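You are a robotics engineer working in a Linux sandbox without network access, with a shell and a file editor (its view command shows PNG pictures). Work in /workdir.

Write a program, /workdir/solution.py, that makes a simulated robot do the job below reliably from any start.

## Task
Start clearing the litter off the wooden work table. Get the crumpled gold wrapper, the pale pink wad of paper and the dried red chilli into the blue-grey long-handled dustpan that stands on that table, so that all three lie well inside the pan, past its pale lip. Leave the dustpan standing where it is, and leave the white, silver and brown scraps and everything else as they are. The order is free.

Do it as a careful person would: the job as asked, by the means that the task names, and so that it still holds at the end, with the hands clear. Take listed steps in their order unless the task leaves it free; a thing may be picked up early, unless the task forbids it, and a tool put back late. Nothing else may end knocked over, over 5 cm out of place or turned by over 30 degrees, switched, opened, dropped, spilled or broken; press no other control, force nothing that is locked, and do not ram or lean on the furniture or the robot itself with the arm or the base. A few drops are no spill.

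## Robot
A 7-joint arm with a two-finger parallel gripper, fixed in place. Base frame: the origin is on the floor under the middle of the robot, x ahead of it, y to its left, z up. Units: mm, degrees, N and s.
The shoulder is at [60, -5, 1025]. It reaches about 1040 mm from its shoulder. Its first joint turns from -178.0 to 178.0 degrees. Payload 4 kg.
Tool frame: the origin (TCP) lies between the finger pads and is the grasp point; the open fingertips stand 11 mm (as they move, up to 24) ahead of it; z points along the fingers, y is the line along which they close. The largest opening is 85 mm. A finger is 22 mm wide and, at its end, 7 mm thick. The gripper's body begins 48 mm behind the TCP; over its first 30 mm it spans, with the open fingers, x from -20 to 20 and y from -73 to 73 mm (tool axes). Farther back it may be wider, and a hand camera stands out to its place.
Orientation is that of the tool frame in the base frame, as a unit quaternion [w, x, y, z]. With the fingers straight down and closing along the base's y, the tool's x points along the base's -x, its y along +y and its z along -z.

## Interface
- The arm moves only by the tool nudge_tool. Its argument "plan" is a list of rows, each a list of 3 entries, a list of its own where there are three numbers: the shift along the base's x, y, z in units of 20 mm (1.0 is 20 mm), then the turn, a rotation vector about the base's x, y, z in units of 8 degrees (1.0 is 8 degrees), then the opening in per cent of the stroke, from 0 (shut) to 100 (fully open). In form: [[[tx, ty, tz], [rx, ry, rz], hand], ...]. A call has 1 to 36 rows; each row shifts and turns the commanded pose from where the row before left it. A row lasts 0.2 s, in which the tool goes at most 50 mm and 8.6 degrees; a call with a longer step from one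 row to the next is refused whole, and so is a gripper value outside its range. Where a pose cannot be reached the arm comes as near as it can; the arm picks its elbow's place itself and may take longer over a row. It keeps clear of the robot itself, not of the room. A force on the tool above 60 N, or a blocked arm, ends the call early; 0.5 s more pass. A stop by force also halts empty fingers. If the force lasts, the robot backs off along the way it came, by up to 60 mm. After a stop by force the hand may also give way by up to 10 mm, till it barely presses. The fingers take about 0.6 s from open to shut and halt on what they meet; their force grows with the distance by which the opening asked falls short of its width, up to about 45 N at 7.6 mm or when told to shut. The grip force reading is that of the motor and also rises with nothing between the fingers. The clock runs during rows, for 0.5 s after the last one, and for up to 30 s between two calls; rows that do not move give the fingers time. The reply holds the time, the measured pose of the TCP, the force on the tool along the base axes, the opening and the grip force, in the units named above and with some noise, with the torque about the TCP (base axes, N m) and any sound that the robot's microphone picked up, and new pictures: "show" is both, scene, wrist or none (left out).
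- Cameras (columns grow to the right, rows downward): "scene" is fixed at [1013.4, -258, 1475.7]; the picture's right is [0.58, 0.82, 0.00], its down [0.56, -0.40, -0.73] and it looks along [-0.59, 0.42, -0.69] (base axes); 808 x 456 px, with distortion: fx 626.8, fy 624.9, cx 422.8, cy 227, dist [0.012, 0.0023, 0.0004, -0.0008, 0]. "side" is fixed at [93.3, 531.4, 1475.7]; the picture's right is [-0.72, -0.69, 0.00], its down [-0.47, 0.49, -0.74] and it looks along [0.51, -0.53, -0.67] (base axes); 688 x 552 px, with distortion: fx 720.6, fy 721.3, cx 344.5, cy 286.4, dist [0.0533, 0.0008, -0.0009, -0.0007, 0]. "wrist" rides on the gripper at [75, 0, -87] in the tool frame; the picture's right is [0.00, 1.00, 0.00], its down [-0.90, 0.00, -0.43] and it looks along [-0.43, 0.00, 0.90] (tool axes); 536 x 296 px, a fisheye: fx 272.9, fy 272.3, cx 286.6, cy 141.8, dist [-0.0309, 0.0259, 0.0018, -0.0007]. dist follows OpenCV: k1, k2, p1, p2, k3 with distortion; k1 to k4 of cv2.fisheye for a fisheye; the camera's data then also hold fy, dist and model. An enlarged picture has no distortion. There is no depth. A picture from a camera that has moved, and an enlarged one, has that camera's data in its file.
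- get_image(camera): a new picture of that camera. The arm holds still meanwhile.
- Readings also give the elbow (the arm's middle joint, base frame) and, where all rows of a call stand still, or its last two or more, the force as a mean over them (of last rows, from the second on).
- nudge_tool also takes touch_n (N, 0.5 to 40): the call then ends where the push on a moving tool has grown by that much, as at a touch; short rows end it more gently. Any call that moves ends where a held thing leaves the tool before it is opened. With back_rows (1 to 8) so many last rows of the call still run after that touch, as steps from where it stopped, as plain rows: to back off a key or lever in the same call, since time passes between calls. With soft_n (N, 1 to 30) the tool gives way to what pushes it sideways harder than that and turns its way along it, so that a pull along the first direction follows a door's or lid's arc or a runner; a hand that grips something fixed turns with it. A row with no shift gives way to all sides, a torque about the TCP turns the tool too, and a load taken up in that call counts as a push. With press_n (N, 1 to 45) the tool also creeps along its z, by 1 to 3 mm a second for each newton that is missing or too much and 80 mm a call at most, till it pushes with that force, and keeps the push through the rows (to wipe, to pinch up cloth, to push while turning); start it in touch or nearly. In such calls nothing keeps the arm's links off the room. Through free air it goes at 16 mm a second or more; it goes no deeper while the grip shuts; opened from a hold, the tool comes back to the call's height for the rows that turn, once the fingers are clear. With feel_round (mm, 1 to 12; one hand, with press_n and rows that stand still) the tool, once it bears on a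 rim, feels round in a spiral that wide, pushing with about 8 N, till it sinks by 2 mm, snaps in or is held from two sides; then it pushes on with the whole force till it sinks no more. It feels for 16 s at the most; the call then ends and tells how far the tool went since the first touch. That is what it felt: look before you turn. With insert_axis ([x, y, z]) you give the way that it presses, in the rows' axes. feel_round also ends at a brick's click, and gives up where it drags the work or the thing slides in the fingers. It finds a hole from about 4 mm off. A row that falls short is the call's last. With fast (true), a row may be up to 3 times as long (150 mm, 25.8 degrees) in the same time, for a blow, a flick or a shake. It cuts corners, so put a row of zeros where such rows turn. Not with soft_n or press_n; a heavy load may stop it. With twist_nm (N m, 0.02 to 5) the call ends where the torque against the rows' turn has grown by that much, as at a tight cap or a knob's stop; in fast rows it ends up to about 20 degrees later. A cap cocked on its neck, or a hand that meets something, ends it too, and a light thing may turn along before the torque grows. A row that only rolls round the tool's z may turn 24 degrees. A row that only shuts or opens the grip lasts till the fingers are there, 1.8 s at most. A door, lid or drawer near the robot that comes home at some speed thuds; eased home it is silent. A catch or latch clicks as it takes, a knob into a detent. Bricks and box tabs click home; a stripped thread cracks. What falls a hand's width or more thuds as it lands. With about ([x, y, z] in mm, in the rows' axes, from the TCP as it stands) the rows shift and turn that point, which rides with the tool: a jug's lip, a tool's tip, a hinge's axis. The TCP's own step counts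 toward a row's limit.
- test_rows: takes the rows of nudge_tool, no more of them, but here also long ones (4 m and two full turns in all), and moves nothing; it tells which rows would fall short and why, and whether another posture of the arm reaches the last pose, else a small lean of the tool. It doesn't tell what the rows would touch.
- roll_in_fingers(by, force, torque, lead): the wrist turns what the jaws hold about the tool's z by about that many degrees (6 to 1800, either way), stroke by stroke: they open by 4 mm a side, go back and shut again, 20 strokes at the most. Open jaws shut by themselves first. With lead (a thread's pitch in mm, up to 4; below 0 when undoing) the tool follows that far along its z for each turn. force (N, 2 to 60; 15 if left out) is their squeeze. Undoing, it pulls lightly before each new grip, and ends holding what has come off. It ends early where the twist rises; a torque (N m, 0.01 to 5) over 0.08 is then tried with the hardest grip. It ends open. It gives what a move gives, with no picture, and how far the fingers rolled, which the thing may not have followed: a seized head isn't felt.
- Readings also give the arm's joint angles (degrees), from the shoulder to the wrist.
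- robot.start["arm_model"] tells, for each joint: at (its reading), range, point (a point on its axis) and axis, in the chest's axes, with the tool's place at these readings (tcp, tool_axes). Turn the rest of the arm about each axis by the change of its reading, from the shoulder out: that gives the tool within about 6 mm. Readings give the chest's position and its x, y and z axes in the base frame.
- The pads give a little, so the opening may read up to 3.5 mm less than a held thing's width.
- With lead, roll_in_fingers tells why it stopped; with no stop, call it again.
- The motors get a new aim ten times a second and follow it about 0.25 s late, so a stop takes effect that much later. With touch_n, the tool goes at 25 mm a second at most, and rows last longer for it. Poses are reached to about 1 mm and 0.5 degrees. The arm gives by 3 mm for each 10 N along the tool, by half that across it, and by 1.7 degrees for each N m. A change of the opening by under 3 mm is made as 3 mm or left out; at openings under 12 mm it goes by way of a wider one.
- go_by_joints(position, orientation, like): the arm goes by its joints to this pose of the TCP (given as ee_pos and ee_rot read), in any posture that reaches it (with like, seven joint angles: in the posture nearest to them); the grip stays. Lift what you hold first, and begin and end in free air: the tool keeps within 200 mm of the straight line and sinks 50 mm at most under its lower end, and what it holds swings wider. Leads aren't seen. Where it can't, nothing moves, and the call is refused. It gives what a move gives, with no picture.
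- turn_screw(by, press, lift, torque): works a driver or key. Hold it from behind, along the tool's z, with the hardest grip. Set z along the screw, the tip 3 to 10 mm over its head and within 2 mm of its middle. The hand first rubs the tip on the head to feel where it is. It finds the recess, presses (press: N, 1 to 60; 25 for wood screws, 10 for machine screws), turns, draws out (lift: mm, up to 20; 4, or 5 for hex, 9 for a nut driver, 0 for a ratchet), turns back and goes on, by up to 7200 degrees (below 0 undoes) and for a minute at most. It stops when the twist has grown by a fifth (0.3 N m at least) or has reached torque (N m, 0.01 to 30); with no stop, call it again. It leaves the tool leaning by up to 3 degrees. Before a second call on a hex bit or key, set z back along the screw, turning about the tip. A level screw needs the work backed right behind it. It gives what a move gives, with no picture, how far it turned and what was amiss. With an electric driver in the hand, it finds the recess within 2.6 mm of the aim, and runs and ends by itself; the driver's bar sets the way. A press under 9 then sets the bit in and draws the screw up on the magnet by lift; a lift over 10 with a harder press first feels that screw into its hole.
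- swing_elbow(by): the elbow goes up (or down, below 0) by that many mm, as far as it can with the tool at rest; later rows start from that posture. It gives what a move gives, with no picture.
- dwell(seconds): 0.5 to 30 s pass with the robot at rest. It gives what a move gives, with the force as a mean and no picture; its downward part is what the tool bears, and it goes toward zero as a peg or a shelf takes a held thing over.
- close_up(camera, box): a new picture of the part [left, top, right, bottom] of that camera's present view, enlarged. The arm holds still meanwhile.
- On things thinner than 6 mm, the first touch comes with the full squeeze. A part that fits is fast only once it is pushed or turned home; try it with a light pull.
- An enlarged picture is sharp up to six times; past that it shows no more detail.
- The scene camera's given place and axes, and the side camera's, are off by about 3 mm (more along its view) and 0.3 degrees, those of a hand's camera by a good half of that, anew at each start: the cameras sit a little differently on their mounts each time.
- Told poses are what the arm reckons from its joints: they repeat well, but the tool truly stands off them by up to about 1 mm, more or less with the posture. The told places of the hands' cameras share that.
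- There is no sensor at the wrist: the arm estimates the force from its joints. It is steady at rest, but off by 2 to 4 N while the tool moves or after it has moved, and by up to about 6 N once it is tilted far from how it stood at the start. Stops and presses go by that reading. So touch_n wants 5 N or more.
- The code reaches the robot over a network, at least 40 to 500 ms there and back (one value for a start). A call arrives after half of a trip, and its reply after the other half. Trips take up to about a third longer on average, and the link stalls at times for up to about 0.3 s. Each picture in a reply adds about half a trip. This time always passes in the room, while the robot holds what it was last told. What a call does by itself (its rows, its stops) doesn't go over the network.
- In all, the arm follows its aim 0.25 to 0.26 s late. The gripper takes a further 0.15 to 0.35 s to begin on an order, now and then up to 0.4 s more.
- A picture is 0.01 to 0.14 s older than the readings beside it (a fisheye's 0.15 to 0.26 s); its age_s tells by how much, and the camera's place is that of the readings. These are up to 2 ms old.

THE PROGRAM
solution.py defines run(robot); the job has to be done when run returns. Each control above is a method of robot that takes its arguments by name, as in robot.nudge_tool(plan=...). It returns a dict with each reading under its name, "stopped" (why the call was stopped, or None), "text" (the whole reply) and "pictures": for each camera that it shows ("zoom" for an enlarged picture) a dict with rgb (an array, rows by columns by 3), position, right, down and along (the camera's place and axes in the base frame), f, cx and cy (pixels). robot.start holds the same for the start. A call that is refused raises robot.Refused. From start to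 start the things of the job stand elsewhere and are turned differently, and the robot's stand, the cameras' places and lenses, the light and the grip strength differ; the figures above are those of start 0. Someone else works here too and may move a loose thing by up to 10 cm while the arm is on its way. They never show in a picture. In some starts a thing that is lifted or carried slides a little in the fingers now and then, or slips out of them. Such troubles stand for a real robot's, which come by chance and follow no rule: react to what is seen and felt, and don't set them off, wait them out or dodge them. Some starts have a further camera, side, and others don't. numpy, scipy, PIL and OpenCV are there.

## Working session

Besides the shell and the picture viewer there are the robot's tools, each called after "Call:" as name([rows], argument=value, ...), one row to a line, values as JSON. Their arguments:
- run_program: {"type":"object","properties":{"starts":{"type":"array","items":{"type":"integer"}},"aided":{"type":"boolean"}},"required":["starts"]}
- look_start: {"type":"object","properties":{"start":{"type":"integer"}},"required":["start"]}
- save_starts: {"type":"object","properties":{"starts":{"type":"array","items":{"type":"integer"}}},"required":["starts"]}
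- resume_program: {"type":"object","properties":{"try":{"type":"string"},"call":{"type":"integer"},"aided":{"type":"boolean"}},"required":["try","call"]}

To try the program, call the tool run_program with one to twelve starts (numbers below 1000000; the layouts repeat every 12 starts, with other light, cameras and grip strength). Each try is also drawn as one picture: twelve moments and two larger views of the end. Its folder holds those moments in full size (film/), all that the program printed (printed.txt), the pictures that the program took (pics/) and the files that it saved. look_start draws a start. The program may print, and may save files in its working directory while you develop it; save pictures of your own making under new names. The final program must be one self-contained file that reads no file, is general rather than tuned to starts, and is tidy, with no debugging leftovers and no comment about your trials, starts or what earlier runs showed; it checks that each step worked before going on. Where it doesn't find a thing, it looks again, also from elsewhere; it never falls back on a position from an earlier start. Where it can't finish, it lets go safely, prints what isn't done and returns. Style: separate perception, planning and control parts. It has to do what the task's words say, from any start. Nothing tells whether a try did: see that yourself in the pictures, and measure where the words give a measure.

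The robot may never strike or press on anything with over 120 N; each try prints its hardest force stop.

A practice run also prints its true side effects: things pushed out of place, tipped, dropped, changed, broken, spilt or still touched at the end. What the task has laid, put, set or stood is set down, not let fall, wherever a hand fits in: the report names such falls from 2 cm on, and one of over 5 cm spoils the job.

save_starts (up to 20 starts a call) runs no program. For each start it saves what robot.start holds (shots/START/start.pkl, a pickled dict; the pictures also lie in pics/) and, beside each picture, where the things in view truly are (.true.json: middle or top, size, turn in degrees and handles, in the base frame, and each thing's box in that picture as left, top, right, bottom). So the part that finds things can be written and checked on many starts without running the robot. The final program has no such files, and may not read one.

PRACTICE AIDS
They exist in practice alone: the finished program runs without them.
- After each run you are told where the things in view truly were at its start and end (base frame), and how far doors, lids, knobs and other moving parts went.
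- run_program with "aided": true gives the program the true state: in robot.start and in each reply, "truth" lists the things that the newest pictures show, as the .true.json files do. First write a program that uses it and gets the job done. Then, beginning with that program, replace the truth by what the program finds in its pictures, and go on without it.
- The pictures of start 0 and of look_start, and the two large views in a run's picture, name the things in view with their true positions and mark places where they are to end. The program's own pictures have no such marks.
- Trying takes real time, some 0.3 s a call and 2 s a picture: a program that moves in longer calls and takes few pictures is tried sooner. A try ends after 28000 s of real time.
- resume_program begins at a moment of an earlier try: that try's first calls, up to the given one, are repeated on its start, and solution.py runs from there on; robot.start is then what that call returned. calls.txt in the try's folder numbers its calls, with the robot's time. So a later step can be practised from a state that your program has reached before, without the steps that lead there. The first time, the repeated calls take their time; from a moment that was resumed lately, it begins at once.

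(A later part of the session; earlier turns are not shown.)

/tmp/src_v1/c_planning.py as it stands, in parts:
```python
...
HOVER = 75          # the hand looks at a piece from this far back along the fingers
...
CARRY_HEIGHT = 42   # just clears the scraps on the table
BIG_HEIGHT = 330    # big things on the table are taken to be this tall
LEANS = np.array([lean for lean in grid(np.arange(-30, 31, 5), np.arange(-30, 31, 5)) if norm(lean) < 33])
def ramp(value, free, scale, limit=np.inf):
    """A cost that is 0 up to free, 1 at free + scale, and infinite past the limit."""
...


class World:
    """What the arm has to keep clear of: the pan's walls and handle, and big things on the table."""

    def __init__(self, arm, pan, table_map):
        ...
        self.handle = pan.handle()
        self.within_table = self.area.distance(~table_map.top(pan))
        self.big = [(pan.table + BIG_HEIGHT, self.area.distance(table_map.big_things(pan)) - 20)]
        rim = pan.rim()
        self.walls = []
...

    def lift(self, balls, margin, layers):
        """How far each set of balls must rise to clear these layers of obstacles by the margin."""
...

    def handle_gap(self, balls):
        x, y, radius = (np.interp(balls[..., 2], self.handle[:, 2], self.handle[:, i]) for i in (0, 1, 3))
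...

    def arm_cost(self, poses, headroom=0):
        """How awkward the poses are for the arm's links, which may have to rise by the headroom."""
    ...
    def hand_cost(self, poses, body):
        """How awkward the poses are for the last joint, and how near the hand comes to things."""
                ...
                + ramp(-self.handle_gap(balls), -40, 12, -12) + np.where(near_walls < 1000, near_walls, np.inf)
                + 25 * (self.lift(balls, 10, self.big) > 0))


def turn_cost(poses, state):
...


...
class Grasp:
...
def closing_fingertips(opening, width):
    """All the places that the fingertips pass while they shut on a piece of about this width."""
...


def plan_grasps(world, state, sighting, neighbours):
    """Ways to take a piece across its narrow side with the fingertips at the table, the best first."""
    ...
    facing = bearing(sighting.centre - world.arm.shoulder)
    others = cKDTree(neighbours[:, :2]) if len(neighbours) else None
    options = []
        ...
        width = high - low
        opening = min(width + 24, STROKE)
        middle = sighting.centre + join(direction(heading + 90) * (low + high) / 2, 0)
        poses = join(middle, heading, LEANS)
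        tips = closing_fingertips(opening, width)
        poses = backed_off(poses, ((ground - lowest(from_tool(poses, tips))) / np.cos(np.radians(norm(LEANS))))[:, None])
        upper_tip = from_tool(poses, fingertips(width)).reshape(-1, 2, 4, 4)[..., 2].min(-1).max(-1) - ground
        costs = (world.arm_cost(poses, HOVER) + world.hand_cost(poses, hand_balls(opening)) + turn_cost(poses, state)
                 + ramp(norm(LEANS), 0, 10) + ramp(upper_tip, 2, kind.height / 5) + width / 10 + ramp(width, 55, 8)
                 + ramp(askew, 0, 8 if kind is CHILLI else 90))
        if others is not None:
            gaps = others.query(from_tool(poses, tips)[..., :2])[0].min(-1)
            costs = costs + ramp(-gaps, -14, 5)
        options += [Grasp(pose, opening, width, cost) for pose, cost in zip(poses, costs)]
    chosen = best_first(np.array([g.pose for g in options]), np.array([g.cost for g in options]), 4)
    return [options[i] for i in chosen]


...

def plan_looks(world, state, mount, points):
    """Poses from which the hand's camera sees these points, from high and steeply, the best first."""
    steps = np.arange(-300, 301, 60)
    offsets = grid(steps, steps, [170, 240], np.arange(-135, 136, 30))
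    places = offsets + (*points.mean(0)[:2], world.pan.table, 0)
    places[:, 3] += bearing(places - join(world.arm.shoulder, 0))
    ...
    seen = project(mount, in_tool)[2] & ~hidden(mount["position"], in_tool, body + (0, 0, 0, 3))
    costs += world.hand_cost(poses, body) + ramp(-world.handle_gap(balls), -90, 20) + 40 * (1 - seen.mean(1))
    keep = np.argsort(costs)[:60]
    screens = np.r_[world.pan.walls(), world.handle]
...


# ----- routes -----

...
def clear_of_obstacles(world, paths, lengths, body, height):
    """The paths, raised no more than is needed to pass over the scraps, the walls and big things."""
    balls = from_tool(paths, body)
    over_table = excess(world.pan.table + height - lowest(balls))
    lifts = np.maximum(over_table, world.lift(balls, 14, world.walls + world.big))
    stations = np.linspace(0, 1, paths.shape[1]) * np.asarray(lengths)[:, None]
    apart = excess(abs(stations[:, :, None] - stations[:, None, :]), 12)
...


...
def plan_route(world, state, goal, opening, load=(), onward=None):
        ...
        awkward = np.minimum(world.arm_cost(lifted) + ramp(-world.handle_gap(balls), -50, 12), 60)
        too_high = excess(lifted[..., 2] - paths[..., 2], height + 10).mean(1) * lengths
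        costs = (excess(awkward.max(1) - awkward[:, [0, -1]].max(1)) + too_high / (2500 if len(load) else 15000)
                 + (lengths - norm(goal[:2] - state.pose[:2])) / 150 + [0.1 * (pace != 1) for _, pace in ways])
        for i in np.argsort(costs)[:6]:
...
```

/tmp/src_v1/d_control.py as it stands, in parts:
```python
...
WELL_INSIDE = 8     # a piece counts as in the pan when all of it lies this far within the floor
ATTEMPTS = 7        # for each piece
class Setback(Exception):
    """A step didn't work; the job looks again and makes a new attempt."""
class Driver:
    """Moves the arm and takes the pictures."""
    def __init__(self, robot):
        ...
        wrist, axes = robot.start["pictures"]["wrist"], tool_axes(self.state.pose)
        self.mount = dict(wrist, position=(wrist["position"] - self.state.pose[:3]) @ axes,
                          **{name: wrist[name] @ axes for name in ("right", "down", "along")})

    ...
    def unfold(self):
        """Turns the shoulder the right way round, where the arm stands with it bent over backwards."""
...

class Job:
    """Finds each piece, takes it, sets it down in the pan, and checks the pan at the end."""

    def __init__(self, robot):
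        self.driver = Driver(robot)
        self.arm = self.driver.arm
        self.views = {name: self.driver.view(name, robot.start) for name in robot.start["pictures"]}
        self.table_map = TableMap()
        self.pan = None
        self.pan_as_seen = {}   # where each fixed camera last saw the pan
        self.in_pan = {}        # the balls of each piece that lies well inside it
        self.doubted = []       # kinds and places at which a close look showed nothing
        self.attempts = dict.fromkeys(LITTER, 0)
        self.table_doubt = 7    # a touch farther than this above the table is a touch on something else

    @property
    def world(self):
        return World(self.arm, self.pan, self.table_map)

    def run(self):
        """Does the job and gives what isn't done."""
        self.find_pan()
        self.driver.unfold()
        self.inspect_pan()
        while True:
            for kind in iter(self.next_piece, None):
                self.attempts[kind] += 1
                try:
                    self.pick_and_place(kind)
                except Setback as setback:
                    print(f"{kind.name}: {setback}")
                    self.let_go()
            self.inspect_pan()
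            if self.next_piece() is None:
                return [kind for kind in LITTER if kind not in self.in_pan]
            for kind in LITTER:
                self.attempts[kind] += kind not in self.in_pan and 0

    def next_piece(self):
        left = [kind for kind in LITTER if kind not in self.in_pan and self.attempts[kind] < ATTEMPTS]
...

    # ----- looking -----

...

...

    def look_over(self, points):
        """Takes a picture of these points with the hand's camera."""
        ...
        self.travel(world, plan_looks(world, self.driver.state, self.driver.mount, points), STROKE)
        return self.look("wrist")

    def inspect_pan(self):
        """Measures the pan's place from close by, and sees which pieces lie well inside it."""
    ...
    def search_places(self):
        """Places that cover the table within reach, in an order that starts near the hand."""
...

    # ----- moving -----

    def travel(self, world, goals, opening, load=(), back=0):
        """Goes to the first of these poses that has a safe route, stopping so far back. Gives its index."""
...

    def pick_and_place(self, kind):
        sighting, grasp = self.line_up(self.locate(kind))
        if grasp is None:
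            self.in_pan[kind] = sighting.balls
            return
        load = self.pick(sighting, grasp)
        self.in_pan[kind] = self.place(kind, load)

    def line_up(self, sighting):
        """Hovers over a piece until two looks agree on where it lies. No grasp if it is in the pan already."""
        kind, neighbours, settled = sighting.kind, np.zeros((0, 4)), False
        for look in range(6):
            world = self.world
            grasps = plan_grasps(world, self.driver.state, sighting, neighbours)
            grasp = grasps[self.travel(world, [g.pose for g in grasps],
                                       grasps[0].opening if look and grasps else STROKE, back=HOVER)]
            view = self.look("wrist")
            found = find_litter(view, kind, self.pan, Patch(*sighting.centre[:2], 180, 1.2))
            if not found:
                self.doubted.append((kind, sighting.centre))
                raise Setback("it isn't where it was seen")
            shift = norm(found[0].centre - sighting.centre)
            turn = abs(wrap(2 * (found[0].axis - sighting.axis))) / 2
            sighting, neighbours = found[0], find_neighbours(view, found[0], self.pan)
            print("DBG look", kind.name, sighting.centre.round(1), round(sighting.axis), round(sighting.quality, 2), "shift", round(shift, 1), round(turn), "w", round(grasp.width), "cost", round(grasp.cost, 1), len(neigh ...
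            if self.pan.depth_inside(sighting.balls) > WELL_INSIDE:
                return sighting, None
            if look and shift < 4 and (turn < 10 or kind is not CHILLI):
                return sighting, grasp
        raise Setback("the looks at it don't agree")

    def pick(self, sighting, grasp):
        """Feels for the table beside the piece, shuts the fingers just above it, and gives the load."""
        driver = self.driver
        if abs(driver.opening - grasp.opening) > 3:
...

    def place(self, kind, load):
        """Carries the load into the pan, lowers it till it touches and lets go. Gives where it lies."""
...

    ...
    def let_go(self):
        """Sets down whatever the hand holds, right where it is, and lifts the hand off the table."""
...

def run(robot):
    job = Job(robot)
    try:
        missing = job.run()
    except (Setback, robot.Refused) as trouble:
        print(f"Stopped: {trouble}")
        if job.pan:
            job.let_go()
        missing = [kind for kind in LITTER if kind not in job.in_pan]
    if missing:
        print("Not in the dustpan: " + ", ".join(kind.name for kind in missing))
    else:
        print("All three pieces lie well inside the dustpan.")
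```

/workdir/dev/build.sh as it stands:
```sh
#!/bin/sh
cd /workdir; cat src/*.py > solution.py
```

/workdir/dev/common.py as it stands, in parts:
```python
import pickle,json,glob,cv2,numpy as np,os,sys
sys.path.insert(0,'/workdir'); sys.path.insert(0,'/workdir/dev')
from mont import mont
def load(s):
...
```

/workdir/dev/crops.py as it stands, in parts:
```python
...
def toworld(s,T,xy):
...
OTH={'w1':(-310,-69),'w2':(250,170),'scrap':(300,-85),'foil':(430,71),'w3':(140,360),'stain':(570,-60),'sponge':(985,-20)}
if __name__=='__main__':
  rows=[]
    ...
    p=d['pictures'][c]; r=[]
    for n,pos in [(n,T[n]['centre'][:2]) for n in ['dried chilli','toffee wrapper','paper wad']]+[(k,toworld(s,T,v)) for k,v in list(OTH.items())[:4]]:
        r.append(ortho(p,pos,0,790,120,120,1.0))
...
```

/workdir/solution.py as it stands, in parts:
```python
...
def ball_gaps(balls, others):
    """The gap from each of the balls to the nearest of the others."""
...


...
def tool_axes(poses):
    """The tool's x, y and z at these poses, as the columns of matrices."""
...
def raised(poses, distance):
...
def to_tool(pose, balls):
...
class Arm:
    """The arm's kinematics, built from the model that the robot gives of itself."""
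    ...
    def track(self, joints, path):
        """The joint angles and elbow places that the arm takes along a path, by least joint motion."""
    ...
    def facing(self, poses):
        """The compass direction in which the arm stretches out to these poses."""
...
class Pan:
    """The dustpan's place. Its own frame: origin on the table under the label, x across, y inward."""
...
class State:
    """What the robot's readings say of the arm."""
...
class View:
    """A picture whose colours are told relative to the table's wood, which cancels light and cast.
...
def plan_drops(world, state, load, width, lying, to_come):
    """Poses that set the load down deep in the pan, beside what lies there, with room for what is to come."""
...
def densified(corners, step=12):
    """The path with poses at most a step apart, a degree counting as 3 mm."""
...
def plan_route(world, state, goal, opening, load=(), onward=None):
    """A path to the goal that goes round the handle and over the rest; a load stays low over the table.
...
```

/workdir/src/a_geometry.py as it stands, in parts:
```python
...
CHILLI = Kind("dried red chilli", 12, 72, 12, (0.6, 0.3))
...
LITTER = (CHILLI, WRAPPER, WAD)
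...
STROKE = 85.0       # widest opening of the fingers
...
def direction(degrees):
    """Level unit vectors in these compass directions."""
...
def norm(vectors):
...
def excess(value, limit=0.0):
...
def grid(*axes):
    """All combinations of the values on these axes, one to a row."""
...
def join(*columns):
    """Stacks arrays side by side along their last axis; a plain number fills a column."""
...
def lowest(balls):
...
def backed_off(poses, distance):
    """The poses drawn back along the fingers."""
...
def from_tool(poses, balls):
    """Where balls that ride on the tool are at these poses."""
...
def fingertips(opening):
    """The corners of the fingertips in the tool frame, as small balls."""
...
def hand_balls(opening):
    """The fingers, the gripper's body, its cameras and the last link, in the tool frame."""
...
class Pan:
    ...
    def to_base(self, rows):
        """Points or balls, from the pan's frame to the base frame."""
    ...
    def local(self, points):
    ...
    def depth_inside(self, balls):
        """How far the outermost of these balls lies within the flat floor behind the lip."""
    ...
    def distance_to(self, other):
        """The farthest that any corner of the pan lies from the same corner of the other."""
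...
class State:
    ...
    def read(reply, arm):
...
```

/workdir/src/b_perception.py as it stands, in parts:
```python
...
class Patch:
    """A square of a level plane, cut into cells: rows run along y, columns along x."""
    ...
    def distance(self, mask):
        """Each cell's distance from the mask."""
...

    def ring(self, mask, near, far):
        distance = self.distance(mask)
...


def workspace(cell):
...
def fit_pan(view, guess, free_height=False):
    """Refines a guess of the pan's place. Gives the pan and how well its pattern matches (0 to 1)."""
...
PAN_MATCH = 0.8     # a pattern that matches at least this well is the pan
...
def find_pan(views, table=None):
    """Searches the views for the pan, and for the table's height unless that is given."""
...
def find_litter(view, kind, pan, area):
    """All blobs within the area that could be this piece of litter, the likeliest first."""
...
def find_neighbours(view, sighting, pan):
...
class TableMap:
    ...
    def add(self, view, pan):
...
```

```bash
cd /workdir; python3 - <<'EOF'
p='/workdir/src/c_planning.py'; s=open(p).read()
def rep(a,b,n=1):
    global s
    assert s.count(a)>=1,a
    s=s.replace(a,b)
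rep("BIG_HEIGHT = 330    # big things on the table are taken to be this tall","TALL = 330          # big and unknown things are taken to be this tall")
rep('''    """What the arm has to keep clear of: the pan's walls and handle, and big things on the table."""''',
'''    """What the arm has to keep clear of: the pan's walls and handle, and wherever tall things may be."""''')
rep('''        self.within_table = self.area.distance(~table_map.top(pan))
        self.big = [(pan.table + BIG_HEIGHT, self.area.distance(table_map.big_things(pan)) - 20)]
''','''        self.within_table = self.area.depth(table_map.top(pan))
        self.to_tall = -self.area.depth(table_map.tall_things(pan, arm.shoulder))
''')
rep('''    def handle_gap(self, balls):''','''    def tall_gap(self, balls):
        gaps = self.to_tall[self.area.index(balls)] - balls[..., 3]
        return np.maximum(gaps, np.where(balls[..., 2] - balls[..., 3] > self.pan.table + TALL, np.inf, gaps)).min(-1)

    def handle_gap(self, balls):''')
s=s.replace('''        gaps = self.to_tall[self.area.index(balls)] - balls[..., 3]
        return np.maximum(gaps, np.where(balls[..., 2] - balls[..., 3] > self.pan.table + TALL, np.inf, gaps)).min(-1)
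''','''        above = balls[..., 2] - balls[..., 3] > self.pan.table + TALL
        return np.where(above, np.inf, self.to_tall[self.area.index(balls)] - balls[..., 3]).min(-1)
''')
rep("                + 25 * (self.lift(balls, 10, self.big) > 0))","                + ramp(-self.tall_gap(balls), -10, 8, 50))")

# grasps: two openings, fingertips on the table
rep('''        opening = min(width + 24, STROKE)
        middle = sighting.centre + join(direction(heading + 90) * (low + high) / 2, 0)
        poses = join(middle, heading, LEANS)
        tips = closing_fingertips(opening, width)
        poses = backed_off(poses, ((ground - lowest(from_tool(poses, tips))) / np.cos(np.radians(norm(LEANS))))[:, None])
        upper_tip = from_tool(poses, fingertips(width)).reshape(-1, 2, 4, 4)[..., 2].min(-1).max(-1) - ground
        costs = (world.arm_cost(poses, HOVER) + world.hand_cost(poses, hand_balls(opening)) + turn_cost(poses, state)
                 + ramp(norm(LEANS), 0, 10) + ramp(upper_tip, 2, kind.height / 5) + width / 10 + ramp(width, 55, 8)
                 + ramp(askew, 0, 8 if kind is CHILLI else 90))
        if others is not None:
            gaps = others.query(from_tool(poses, tips)[..., :2])[0].min(-1)
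            costs = costs + ramp(-gaps, -14, 5)
        options += [Grasp(pose, opening, width, cost) for pose, cost in zip(poses, costs)]
''','''        poses = join(sighting.centre + join(direction(heading + 90) * (low + high) / 2, 0), heading, LEANS)
        sinking = (lowest(from_tool(poses, fingertips(0))) - ground) / np.cos(np.radians(norm(LEANS)))
        poses = backed_off(poses, -sinking[:, None])
        upper_tip = from_tool(poses, fingertips(width)).reshape(-1, 2, 4, 4)[..., 2].min(-1).max(-1) - ground
        shared = (world.arm_cost(poses, HOVER) + turn_cost(poses, state) + ramp(norm(LEANS), 0, 10)
                  + ramp(upper_tip, 2, kind.height / 5) + width / 10 + ramp(width, 55, 8)
                  + ramp(askew, 0, 8 if kind is CHILLI else 90))
        for slack, narrowness in ((30, 0), (18, 1.5)):
            opening = min(width + slack, STROKE)
            tips = from_tool(poses, closing_fingertips(opening, width))
            placed = backed_off(poses, excess(ground - lowest(tips))[:, None])
            off_table = -world.within_table[world.area.index(tips)].min(-1)
            costs = (shared + narrowness + world.hand_cost(placed, hand_balls(opening))
                     + np.minimum(ramp(off_table, -5, 12), 4))
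            if others is not None:
                costs += ramp(-others.query(tips[..., :2])[0].min(-1), -14, 5)
            options += [Grasp(pose, opening, width, cost) for pose, cost in zip(placed, costs)]
''')

# looks
rep('''def plan_looks(world, state, mount, points):
    """Poses from which the hand's camera sees these points, from high and steeply, the best first."""
    steps = np.arange(-300, 301, 60)
    offsets = grid(steps, steps, [170, 240], np.arange(-135, 136, 30))
''','''def plan_looks(world, state, mount, points, heights):
    """Poses at these heights over the table from which the hand's camera sees the points, the best first."""
    steps = np.arange(-360, 361, 60)
    offsets = grid(steps, steps, heights, np.arange(-135, 136, 30))
''')
rep('''    costs += world.hand_cost(poses, body) + ramp(-world.handle_gap(balls), -90, 20) + 40 * (1 - seen.mean(1))
''','''    costs += (world.hand_cost(poses, body) + ramp(-world.handle_gap(balls), -90, 20)
              + ramp(-world.tall_gap(balls), -30, 20, -10) + 40 * (1 - seen.mean(1)))
''')
rep('''    """The paths, raised no more than is needed to pass over the scraps, the walls and big things."""
    balls = from_tool(paths, body)
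    over_table = excess(world.pan.table + height - lowest(balls))
    lifts = np.maximum(over_table, world.lift(balls, 14, world.walls + world.big))
''','''    """The paths, raised no more than is needed to pass over the scraps, the walls and tall things."""
    balls = from_tool(paths, body)
    over_table = excess(world.pan.table + height - lowest(balls))
    # A path may come as near to tall things as its ends are.
    slack = excess(20 - world.tall_gap(balls[0, [0, -1]]).min())
    lifts = np.maximum(over_table, world.lift(balls, 14, [*world.walls, (world.pan.table + TALL, world.to_tall + slack)]))
''')
open(p,'w').write(s)

p='/workdir/src/b_perception.py'; s=open(p).read()
rep('''    def ring(self, mask, near, far):''','''    def depth(self, mask):
        """How far within the mask each cell lies; below 0 outside it."""
        return self.distance(~mask) - self.distance(mask)

    def ring(self, mask, near, far):''')
open(p,'w').write(s)

p='/workdir/src/d_control.py'; s=open(p).read()
i=s.index('class Job:'); j=s.index('    # ----- looking -----')
s=s[:i]+'''class Job:
    """Finds each piece, takes it, sets it down in the pan, and checks the pan at the end."""

    def __init__(self, robot):
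        self.driver = Driver(robot)
        self.arm = self.driver.arm
        self.views = {name: self.driver.view(name, robot.start) for name in robot.start["pictures"]}
        self.table_map = TableMap()
        self.pan = None
        self.pan_as_seen = {}   # where each fixed camera last saw the pan
        self.in_pan = {}        # the balls of each piece that lies well inside it
        self.confirmed = set()  # the pieces that were seen there since the hand last took hold of anything
        self.doubted = []       # kinds and places at which a close look showed nothing
        self.attempts = dict.fromkeys(LITTER, 0)
        self.table_doubt = 9    # a touch farther than this above the table is a touch on something else

    @property
    def world(self):
        return World(self.arm, self.pan, self.table_map)

    def run(self):
        self.find_pan()
        self.driver.unfold()
        self.inspect_pan()
        while self.next_piece():
            for kind in iter(self.next_piece, None):
                self.attempts[kind] += 1
                try:
                    self.pick_and_place(kind)
                except Setback as setback:
                    print(f"{kind.name}: {setback}")
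                    self.let_go()
            self.inspect_pan()

    def next_piece(self):
        left = [kind for kind in LITTER if kind not in self.in_pan and self.attempts[kind] < ATTEMPTS]
        return min(left, key=self.attempts.get, default=None)

'''+s[j:]
i=s.index('    def look_over('); j=s.index('    # ----- moving -----')
s=s[:i]+'''    def look_over(self, points, heights):
        """Takes a picture of these points with the hand's camera."""
        world = self.world
        self.travel(world, plan_looks(world, self.driver.state, self.driver.mount, points, heights), STROKE)
        return self.look("wrist")

    def inspect_pan(self):
        """Measures the pan's place from close by, and sees which pieces lie well inside it."""
        floor = np.r_[grid(np.arange(-90, 91, 30), np.arange(-75, 76, 30), [10]), grid([-150, 0, 150], [-145, -110], [0])]
        view = self.look_over(self.pan.to_base(floor), (170, 240, TALL + 40))
        pan, match = fit_pan(view, self.pan, free_height=not any(self.attempts.values()))
        if match > PAN_MATCH or (match > 0.6 and pan.distance_to(self.pan) < 35):
            self.pan = pan
        print("DBG pan", np.round([pan.x, pan.y, pan.table, pan.yaw], 1), round(match, 2))
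        self.in_pan = {kind: self.in_pan[kind] for kind in self.confirmed}
        for kind in LITTER:
            for sighting in find_litter(view, kind, self.pan, Patch(self.pan.x, self.pan.y, 170, 1.5))[:1]:
                print("DBG inpan", kind.name, self.pan.local(sighting.centre).round(), round(sighting.quality, 2), round(self.pan.depth_inside(sighting.balls)))
                if sighting.quality > 0.4:
                    self.confirm(sighting)

    def confirm(self, sighting):
        """Notes a piece that the hand's camera shows well inside the pan. Tells whether it does."""
        inside = self.pan.depth_inside(sighting.balls) > WELL_INSIDE
        if inside:
            self.in_pan[sighting.kind] = sighting.balls
            self.confirmed.add(sighting.kind)
        return inside

    def track_pan(self):
        """Checks with a fixed camera that the pan still stands where it did. Tells whether it has moved."""
        for camera in self.driver.fixed_cameras:
            view = self.look(camera)
            pan, match = fit_pan(view, self.pan)
            if 0 < match < 0.7:
                pan = find_pan([view], self.pan.table)
            if pan is None or match == 0:
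                continue
            moved = pan.distance_to(self.pan) > 32
            print("DBG track", camera, np.round([pan.x, pan.y, pan.table, pan.yaw], 1), round(match, 2), round(pan.distance_to(self.pan)), moved)
            if moved:
                self.in_pan = {kind: pan.to_base(join(self.pan.local(balls), balls[:, 2:] - (self.pan.table, 0)))
                               for kind, balls in self.in_pan.items()}
                self.pan = pan
            return moved
        return False

    def candidates(self, kind, views):
        """Sightings on the table and within reach, as pairs of merit and sighting, the best first."""
        world = self.world
        found = [sighting for view in views for sighting in find_litter(view, kind, self.pan, workspace(2.5))
                 if world.within_table[world.area.index(sighting.centre)] > -30
                 and norm(sighting.centre - self.arm.shoulder) < 960]

        def merit(sighting):
            support = sum(other.quality for other in found if norm(other.centre - sighting.centre) < 30)
            doubts = sum(k is kind and norm(place - sighting.centre) < 30 for k, place in self.doubted)
            doubts += world.to_tall[world.area.index(sighting.centre)] < 0
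            return (0.7 * sighting.quality + 0.3 * support) * 0.5 ** doubts

        return sorted(((merit(sighting), sighting) for sighting in found), key=lambda pair: -pair[0])

    def locate(self, kind):
        """Finds a piece with the cameras as they stand, else by going over the table high up."""
        self.track_pan()
        found = self.candidates(kind, [self.views[name] for name in self.driver.fixed_cameras[:1]])
        if found and found[0][0] > 0.7:
            return found[0][1]
        found = self.candidates(kind, [self.look(name) for name in self.views])
        for place in search_places(self.world, self.driver.state):
            if found and found[0][0] > 0.45:
                break
            try:
                self.look_over(place + grid([-130, 0, 130], [-130, 0, 130], [0]), [TALL + 40])
            except Setback:
                continue
            views = [self.views["wrist"], *(self.look(name) for name in self.driver.fixed_cameras)]
            found = sorted(found + self.candidates(kind, views), key=lambda pair: -pair[0])
        if not found or found[0][0] < 0.2:
            self.attempts[kind] += 3
            raise Setback("it is nowhere to be seen")
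        return found[0][1]

'''+s[j:]
i=s.index('    def pick_and_place('); j=s.index('    def pick(')
s=s[:i]+'''    def pick_and_place(self, kind):
        sighting, neighbours = self.close_in(self.locate(kind))
        if not self.confirm(sighting):
            grasp = self.hover(sighting, neighbours)
            self.confirmed.clear()
            self.in_pan[kind] = self.place(self.pick(sighting, grasp))

    def hover(self, sighting, neighbours=None):
        """Goes to where a grasp of the piece begins, and gives that grasp."""
        world = self.world
        grasps = plan_grasps(world, self.driver.state, sighting, neighbours)
        if not grasps:
            self.look_over(sighting.centre + grid([-130, 0, 130], [-130, 0, 130], [0]), [TALL + 40])
            raise Setback("there is no room for the hand")
        return grasps[self.travel(world, [grasp.pose for grasp in grasps], STROKE, back=HOVER)]

    def close_in(self, sighting):
        """Looks at a piece from just above until two looks agree. Gives it and what lies round it."""
        kind, neighbours = sighting.kind, None
        for look in range(5):
            grasp = self.hover(sighting, neighbours)
            view = self.look("wrist")
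            found = find_litter(view, kind, self.pan, Patch(*sighting.centre[:2], 180, 1.2))
            if not found:
                self.doubted.append((kind, sighting.centre))
                raise Setback("it isn't where it was seen")
            shift = norm(found[0].centre - sighting.centre)
            sighting, neighbours = found[0], find_neighbours(view, found[0], self.pan)
            print("DBG look", kind.name, sighting.centre.round(1), round(sighting.axis), round(sighting.quality, 2), "shift", round(shift, 1), "w", round(grasp.width), "cost", round(grasp.cost, 1), len(neighbours))
            if look and shift < 9:
                return sighting, neighbours
        raise Setback("the looks at it don't agree")

'''+s[j:]
rep('def place(self, kind, load):','def place(self, load):')
rep('''        self.look("wrist")
        self.track_pan()
        for _ in range(3):''','''        self.look("wrist")  # DBG
        self.track_pan()
        for _ in range(3):''')
rep('''            self.look("wrist")
            if self.track_pan()''','''            self.look("wrist")  # DBG
            if self.track_pan()''')
rep("        self.pan_as_seen = {}   # where each fixed camera last saw the pan\n","")
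i=s.index('def run(robot):')
s=s[:i]+'''def run(robot):
    job = Job(robot)
    try:
        job.run()
    except (Setback, robot.Refused) as trouble:
        print(f"Stopped: {trouble}")
        if job.pan:
            job.let_go()
    missing = [kind.name for kind in LITTER if kind not in job.confirmed]
    if missing:
        print("Not seen well inside the dustpan: " + ", ".join(missing))
    else:
        print("All three pieces lie well inside the dustpan.")
'''
open(p,'w').write(s)

p='/workdir/src/c_planning.py'; s=open(p).read()
rep("    others = cKDTree(neighbours[:, :2]) if len(neighbours) else None","    others = cKDTree(neighbours[:, :2]) if neighbours is not None and len(neighbours) else None")
rep('''# ----- routes -----''','''def search_places(world, state):
    """Places that cover the free part of the table within reach, in an order that starts near the hand."""
    places = join(grid(np.arange(-200, 1000, 250), np.arange(-875, 900, 250)), world.pan.table)
    index = world.area.index(places)
    places = places[(world.within_table[index] > -100) & (world.to_tall[index] > -60)
                    & (norm(places - world.arm.shoulder) < 900)]
    return places[np.argsort(norm(places - state.pose[:3]))]


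# ----- routes -----''')
open(p,'w').write(s)
EOF
sh dev/build.sh; python3 -c "import solution"
```

```text
(no output)
```

```bash
cd /workdir; python3 - <<'EOF'
p='/workdir/src/d_control.py'; s=open(p).read()
a='''        return grasps[self.travel(world, [grasp.pose for grasp in grasps], STROKE, back=HOVER)]
'''
b='''        opening = max(grasp.opening for grasp in grasps)
        return grasps[self.travel(world, [grasp.pose for grasp in grasps], opening, back=HOVER)]
'''
assert a in s; s=s.replace(a,b)
open(p,'w').write(s)
EOF
sh dev/build.sh
cat > dev/t_plan.py <<'EOF'
import sys,time; sys.path.insert(0,'/workdir/dev')
from common import *
from crops import toworld
import solution as S
from multiprocessing import Pool
np.set_printoptions(precision=0,suppress=True,linewidth=200)
N={S.CHILLI:'dried chilli',S.WRAPPER:'toffee wrapper',S.WAD:'paper wad'}
def one(s):
    d,T=load(s); arm=S.Arm(d); st=S.State.read(d,arm); pan=S.Pan(*T['pan']['top'][:2],780,T['pan']['yaw'])
    cams=['scene','wrist'] if len(sys.argv)>2 else ['scene','side','wrist']
    V={c:S.View(d['pictures'][c],st.balls(arm)) for c in cams}
    m=S.TableMap()
    for v in V.values(): m.add(v,pan)
    w=S.World(arm,pan,m); out=[f'== {s}']
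    binc=toworld(s,T,(-254,199))
    wr,axes=d['pictures']['wrist'],S.tool_axes(st.pose)
    mount=dict(wr,position=(wr['position']-st.pose[:3])@axes,**{n:wr[n]@axes for n in('right','down','along')})
    if st.joints[1]<0:
        f=float(arm.facing(st.pose)); p=np.r_[st.pose[:3],f,0,0]
        j,e=arm.track(np.array([f,20,0,90,0,70,0.]),np.array([p]*5)); st=S.State(p,j[-1],e[-1],85)
    info={}
    def go(st,goals,opening,load=(),back=0):
        for i,g in enumerate(goals):
            path=S.plan_route(w,st,S.backed_off(g,back),opening,load,g)
            if path is not None:
                full=S.densified(np.r_[path,[g]]); j,e=arm.track(st.joints,full)
                b=S.from_tool(full,S.hand_balls(opening)).reshape(-1,4); b=b[b[:,2]-b[:,3]<1085]
                gap=(S.norm(b[:,:2]-binc)-b[:,3]-135).min() if len(b) else 999
                info['t']=f'#{i} maxz{path[:,2].max()-780:.0f} len{S.norm(np.diff(path[:,:3],axis=0)).sum():.0f} bin{gap:.0f}'
                return i,S.State(g,j[-1],e[-1],opening)
        info['t']='NOROUTE(%d)'%len(goals); return None,st
    def up(st,p):
        j,e=arm.track(st.joints,S.densified(np.array([st.pose,p]))); return S.State(p,j[-1],e[-1],st.opening)
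    floor=np.r_[S.grid(np.arange(-90,91,30),np.arange(-75,76,30),[10]),S.grid([-150,0,150],[-145,-110],[0])]
    def look(st):
        t=time.time(); L=S.plan_looks(w,st,mount,pan.to_base(floor),(170,240,370)); i,st=go(st,L,85)
        out.append(f'  look {st.pose} {info["t"]} {time.time()-t:.1f}s'); return st
    st=look(st); lying=np.zeros((0,4))
    for n,k in enumerate(S.LITTER):
        F=[f for v in V.values() for f in S.find_litter(v,k,pan,S.workspace(2.5)) if S.norm(f.centre[:2]-T[N[k]]['centre'][:2])<40]
        sg=max(F,key=lambda f:f.quality); t=time.time()
        G=S.plan_grasps(w,st,sg,None); i,st=go(st,[g.pose for g in G],G[0].opening if G else 85,back=S.HOVER)
        o=f'  {k.name[:5]} {info["t"]} {time.time()-t:.1f}s'
        if i is None: out.append(o); continue
        g=G[i]; o+=f' c{g.cost:.0f} lean{S.norm(g.pose[4:]):.0f} |'
        ld=S.to_tool(g.pose,sg.balls); wd=min(g.width,33); st=up(S.replace(st,opening=wd),S.raised(g.pose,S.CARRY_HEIGHT)); t=time.time()
        D=S.plan_drops(w,st,ld,wd,lying,2-n); i,st=go(st,D,wd,ld,S.APPROACH)
        o+=f' {info["t"]} {time.time()-t:.1f}s'
        if i is not None:
            b=S.from_tool(st.pose,ld); gap=S.ball_gaps(b,lying).min() if len(lying) else 99
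            o+=f' at{pan.local(st.pose)} lean{S.norm(st.pose[4:]):.0f} in{pan.depth_inside(b):.0f} gap{gap:.0f} j7 {st.joints[6]:.0f}'
            lying=np.r_[lying,b]; st=up(st,S.backed_off(st.pose,S.APPROACH))
        out.append(o)
    st=look(st)
    return '\n'.join(out)
if __name__=='__main__':
    for r in Pool(2).imap(one,eval(sys.argv[1])): print(r,flush=True)
EOF
time python3 dev/t_plan.py "range(12)"
```

```text
== 0
  look [ 505.  194. 1150.  -81.    0.    0.] #0 maxz370 len410 bin471 1.0s
  dried #0 maxz370 len281 bin288 0.4s c2 lean0 | #0 maxz73 len246 bin83 0.9s at[-12. -12.] lean5 in33 gap99 j7 46
  gold  #0 maxz99 len242 bin83 0.7s c3 lean0 | #0 maxz74 len245 bin129 0.7s at[48. 12.] lean7 in36 gap28 j7 82
  pink  #0 maxz106 len301 bin132 0.7s c4 lean0 | #0 maxz72 len340 bin89 0.7s at[-60. -36.] lean0 in30 gap24 j7 83
  look [ 505.  254. 1150.  135.    0.    0.] #0 maxz370 len350 bin89 1.1s
== 1
  look [ 505.  265. 1150.  -14.  -18.    0.] #0 maxz370 len297 bin413 1.1s
  dried #0 maxz370 len287 bin223 0.3s c2 lean0 | #0 maxz73 len234 bin147 0.7s at[ 12. -12.] lean5 in30 gap99 j7 -30
  gold  #0 maxz99 len352 bin143 0.7s c4 lean0 | #0 maxz73 len338 bin98 0.8s at[-48. -12.] lean5 in32 gap12 j7 -102
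  pink  #0 maxz99 len315 bin101 0.7s c3 lean0 | #0 maxz72 len217 bin186 0.7s at[ 48. -48.] lean0 in31 gap29 j7 -83
  look [ 505.  325. 1150.  -39.  -18.    0.] #0 maxz370 len359 bin186 0.8s
== 2
  look [ 601.  290. 1150.  133.   -9.  -16.] #0 maxz370 len346 bin239 1.0s
  dried #0 maxz370 len353 bin263 0.4s c2 lean0 | #0 maxz73 len301 bin138 0.8s at[-12. -24.] lean5 in35 gap99 j7 -27
  gold  #0 maxz99 len169 bin135 0.6s c4 lean0 | #0 maxz73 len153 bin181 0.7s at[ 60. -36.] lean5 in23 gap14 j7 -81
  pink  #0 maxz100 len414 bin181 0.7s c5 lean5 | #0 maxz73 len497 bin89 0.7s at[-60.  -0.] lean10 in27 gap18 j7 -85
  look [ 541.  290. 1150.  -44.  -18.    0.] #0 maxz370 len361 bin97 0.7s
== 3
  look [ 544. -210. 1150.   82.    0.    0.] #0 maxz370 len346 bin198 0.9s
  dried #0 maxz370 len436 bin282 0.3s c2 lean0 | #0 maxz72 len346 bin163 0.8s at[ -0. -48.] lean0 in34 gap99 j7 -49
  gold  #0 maxz99 len444 bin151 0.5s c6 lean0 | #0 maxz98 len452 bin101 0.5s at[-48.   0.] lean5 in34 gap21 j7 -54
  pink  #0 maxz99 len317 bin100 0.4s c4 lean0 | #0 maxz103 len276 bin141 0.5s at[36. 12.] lean5 in54 gap34 j7 -78
  look [ 604. -270. 1020.  -71.   -9.   16.] #0 maxz240 len212 bin143 0.7s
== 4
  look [ 505.  254. 1150.  135.    0.    0.] #0 maxz370 len186 bin220 0.9s
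  dried #0 maxz370 len319 bin217 0.2s c2 lean0 | #0 maxz72 len300 bin125 0.5s at[-12. -12.] lean0 in36 gap99 j7 -38
  gold  #0 maxz104 len425 bin99 0.5s c3 lean0 | #0 maxz73 len435 bin143 0.5s at[ 48. -48.] lean5 in29 gap25 j7 -32
  pink  #0 maxz99 len314 bin187 0.4s c3 lean0 | #0 maxz90 len425 bin77 0.5s at[-48.  12.] lean7 in39 gap15 j7 -105
  look [ 625.  254. 1020.  -21.    0.    0.] #0 maxz240 len220 bin81 0.7s
== 5
  look [ 530.  230. 1150.  101.    9.  -16.] #0 maxz370 len146 bin339 0.7s
  dried #0 maxz370 len311 bin318 0.2s c3 lean5 | #0 maxz124 len252 bin147 0.6s at[ 12. -12.] lean5 in31 gap99 j7 -30
  gold  #0 maxz99 len349 bin143 0.4s c4 lean0 | #0 maxz72 len323 bin178 0.5s at[ 48. -36.] lean0 in34 gap15 j7 -82
  pink  #0 maxz99 len225 bin178 0.4s c3 lean0 | #0 maxz72 len297 bin90 0.5s at[-60. -12.] lean0 in29 gap26 j7 -66
  look [ 530.  290. 1020.  -13.  -18.    0.] #0 maxz240 len219 bin83 0.7s
== 6
  look [ 505.  254. 1150.  135.    0.    0.] #0 maxz370 len233 bin200 0.7s
  dried #0 maxz370 len357 bin261 0.2s c3 lean0 | #0 maxz72 len370 bin135 0.5s at[  0. -12.] lean0 in47 gap99 j7 -31
  gold  #0 maxz99 len417 bin128 0.6s c4 lean0 | #0 maxz73 len419 bin160 0.6s at[ 48. -36.] lean5 in34 gap13 j7 -84
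  pink  #0 maxz99 len429 bin160 0.5s c3 lean0 | #0 maxz73 len511 bin79 0.5s at[-48.  12.] lean7 in41 gap20 j7 -85
  look [ 625.  254. 1020.  -21.    0.    0.] #0 maxz240 len220 bin83 0.7s
== 7
  look [ 573.  384. 1150.   52.   -9.  -16.] #0 maxz370 len312 bin174 0.6s
  dried #0 maxz370 len430 bin181 0.2s c2 lean0 | #0 maxz253 len745 bin70 0.6s at[ 24. -12.] lean15 in33 gap99 j7 75
  gold  #0 maxz237 len636 bin69 0.9s c4 lean0 | #0 maxz148 len646 bin72 0.7s at[-24. -36.] lean25 in33 gap19 j7 -41
  pink  #0 maxz160 len973 bin111 0.9s c6 lean11 | #0 maxz158 len923 bin84 0.8s at[72. 12.] lean10 in23 gap28 j7 109
  look [ 573.  384. 1150.   52.   -9.  -16.] #0 maxz370 len363 bin78 1.0s
== 8
  look [ 530.  230. 1150.  101.    9.  -16.] #0 maxz370 len171 bin334 1.0s
  dried #0 maxz370 len282 bin246 0.2s c1 lean0 | #0 maxz72 len196 bin104 0.6s at[ 12. -12.] lean0 in33 gap99 j7 61
  gold  #0 maxz99 len406 bin92 0.4s c4 lean0 | #0 maxz97 len352 bin110 0.5s at[-48. -36.] lean0 in32 gap16 j7 -50
  pink  #0 maxz99 len447 bin107 0.5s c4 lean0 | #0 maxz108 len429 bin144 0.5s at[60. 24.] lean10 in29 gap30 j7 -97
  look [ 470.  290. 1150.  -40.  -18.    0.] #0 maxz370 len381 bin144 0.8s
== 9
  look [ 530.  230. 1150.  101.    9.  -16.] #0 maxz370 len162 bin398 1.1s
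  dried #0 maxz370 len305 bin306 0.4s c3 lean5 | #0 maxz123 len251 bin147 0.8s at[ 12. -12.] lean5 in31 gap99 j7 -29
  gold  #0 maxz99 len493 bin138 0.7s c5 lean0 | #0 maxz72 len498 bin134 0.7s at[ 48. -36.] lean0 in32 gap13 j7 49
  pink  #0 maxz102 len504 bin145 0.6s c4 lean0 | #0 maxz91 len592 bin103 0.5s at[-48.  -0.] lean5 in43 gap29 j7 -76
  look [ 470.  290. 1150.  -40.  -18.    0.] #0 maxz370 len362 bin101 0.9s
== 10
  look [ 505.  194. 1150.  -81.    0.    0.] #0 maxz370 len285 bin406 0.7s
  dried #0 maxz370 len333 bin337 0.2s c1 lean0 | #0 maxz72 len327 bin158 0.5s at[ -0. -48.] lean0 in39 gap99 j7 -69
  gold  #0 maxz99 len399 bin130 0.4s c4 lean0 | #0 maxz97 len455 bin116 0.5s at[36.  0.] lean5 in46 gap18 j7 -30
  pink  #0 maxz99 len484 bin146 0.7s c3 lean0 | #0 maxz73 len538 bin91 0.7s at[-48.  12.] lean7 in44 gap38 j7 -61
  look [ 625.  254. 1020.  -21.    0.    0.] #0 maxz240 len220 bin86 1.1s
== 11
  look [ 505.  254. 1150.  135.    0.    0.] #0 maxz370 len360 bin256 1.0s
  dried #0 maxz370 len349 bin263 0.3s c1 lean0 | #0 maxz72 len358 bin94 0.7s at[  0. -12.] lean0 in44 gap99 j7 86
  gold  #0 maxz99 len308 bin94 0.4s c4 lean0 | #0 maxz73 len254 bin110 0.5s at[-48. -36.] lean5 in33 gap13 j7 -10
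  pink  #0 maxz117 len333 bin106 0.5s c6 lean15 | #0 maxz135 len281 bin153 0.6s at[60. 12.] lean5 in32 gap31 j7 -80
  look [ 625.  254. 1020.  -21.    0.    0.] #0 maxz240 len200 bin153 1.2s
real	0m45.976s
user	1m25.252s
sys	0m3.171s
```

```bash
cd /workdir; python3 - <<'EOF'
p='/workdir/src/c_planning.py'; s=open(p).read()
def rep(a,b):
    global s
    assert a in s,a
    s=s.replace(a,b)
rep('''        too_high = excess(lifted[..., 2] - paths[..., 2], height + 10).mean(1) * lengths
        costs = (excess(awkward.max(1) - awkward[:, [0, -1]].max(1)) + too_high / (2500 if len(load) else 15000)
''','''        too_high = (excess(lowest(balls), world.pan.table + height + 8) / 400 if len(load)
                    else excess(lifted[..., 2] - paths[..., 2], height) / 15000)
        costs = (excess(awkward.max(1) - awkward[:, [0, -1]].max(1)) + too_high.mean(1) * lengths
''')
open(p,'w').write(s)
p='/workdir/src/d_control.py'; s=open(p).read()
rep('''        view = self.look_over(self.pan.to_base(floor), (170, 240, TALL + 40))
''','''        try:
            view = self.look_over(self.pan.to_base(floor), (170, 240, TALL + 40))
        except Setback as setback:
            print(f"looking into the dustpan: {setback}")
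            view = self.look("wrist")
''')
open(p,'w').write(s)
EOF
sh dev/build.sh; python3 dev/t_plan.py "[3,4,5,7,8,11]" | grep -v look
```

```text
== 3
  dried #0 maxz370 len436 bin282 0.4s c2 lean0 | #0 maxz72 len346 bin163 0.8s at[ -0. -48.] lean0 in34 gap99 j7 -49
  gold  #0 maxz99 len444 bin151 0.8s c6 lean0 | #0 maxz73 len507 bin101 0.8s at[-48.   0.] lean5 in34 gap21 j7 -53
  pink  #0 maxz99 len317 bin100 0.8s c4 lean0 | #0 maxz73 len332 bin141 0.7s at[36. 12.] lean5 in54 gap34 j7 -77
== 4
  dried #0 maxz370 len319 bin217 0.4s c2 lean0 | #0 maxz72 len300 bin125 0.8s at[-12. -12.] lean0 in36 gap99 j7 -38
  gold  #0 maxz104 len425 bin99 0.7s c3 lean0 | #0 maxz73 len435 bin143 0.7s at[ 48. -48.] lean5 in29 gap25 j7 -32
  pink  #0 maxz99 len314 bin187 0.7s c3 lean0 | #0 maxz83 len418 bin77 0.7s at[-48.  12.] lean7 in39 gap15 j7 -105
== 5
  dried #0 maxz370 len311 bin318 0.4s c3 lean5 | #0 maxz73 len393 bin147 0.9s at[ 12. -12.] lean5 in31 gap99 j7 -30
  gold  #0 maxz99 len349 bin143 0.8s c4 lean0 | #0 maxz72 len323 bin178 0.7s at[ 48. -36.] lean0 in34 gap15 j7 -82
  pink  #0 maxz99 len225 bin178 0.7s c3 lean0 | #0 maxz72 len297 bin90 0.6s at[-60. -12.] lean0 in29 gap26 j7 -66
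== 7
  dried #0 maxz370 len430 bin181 0.4s c2 lean0 | #0 maxz160 len1105 bin72 1.2s at[ 24. -12.] lean15 in33 gap99 j7 76
  gold  #0 maxz237 len636 bin69 0.9s c4 lean0 | #0 maxz148 len646 bin73 0.7s at[-24. -36.] lean25 in33 gap19 j7 -40
  pink  #0 maxz160 len973 bin111 1.1s c6 lean11 | #0 maxz149 len973 bin80 1.2s at[72. 12.] lean10 in23 gap28 j7 110
== 8
  dried #0 maxz370 len282 bin246 0.4s c1 lean0 | #0 maxz72 len196 bin104 0.7s at[ 12. -12.] lean0 in33 gap99 j7 61
  gold  #0 maxz99 len406 bin92 0.5s c4 lean0 | #0 maxz72 len420 bin111 0.5s at[-48. -36.] lean0 in32 gap16 j7 -49
  pink  #0 maxz99 len447 bin107 0.7s c4 lean0 | #0 maxz74 len490 bin144 0.7s at[60. 24.] lean10 in29 gap30 j7 -97
== 11
  dried #0 maxz370 len349 bin263 0.3s c1 lean0 | #0 maxz72 len358 bin94 0.7s at[  0. -12.] lean0 in44 gap99 j7 86
  gold  #0 maxz99 len308 bin94 0.7s c4 lean0 | #0 maxz73 len254 bin110 0.7s at[-48. -36.] lean5 in33 gap13 j7 -10
  pink  #0 maxz117 len333 bin106 0.6s c6 lean15 | #0 maxz80 len551 bin153 0.6s at[60. 12.] lean5 in32 gap31 j7 -79
```

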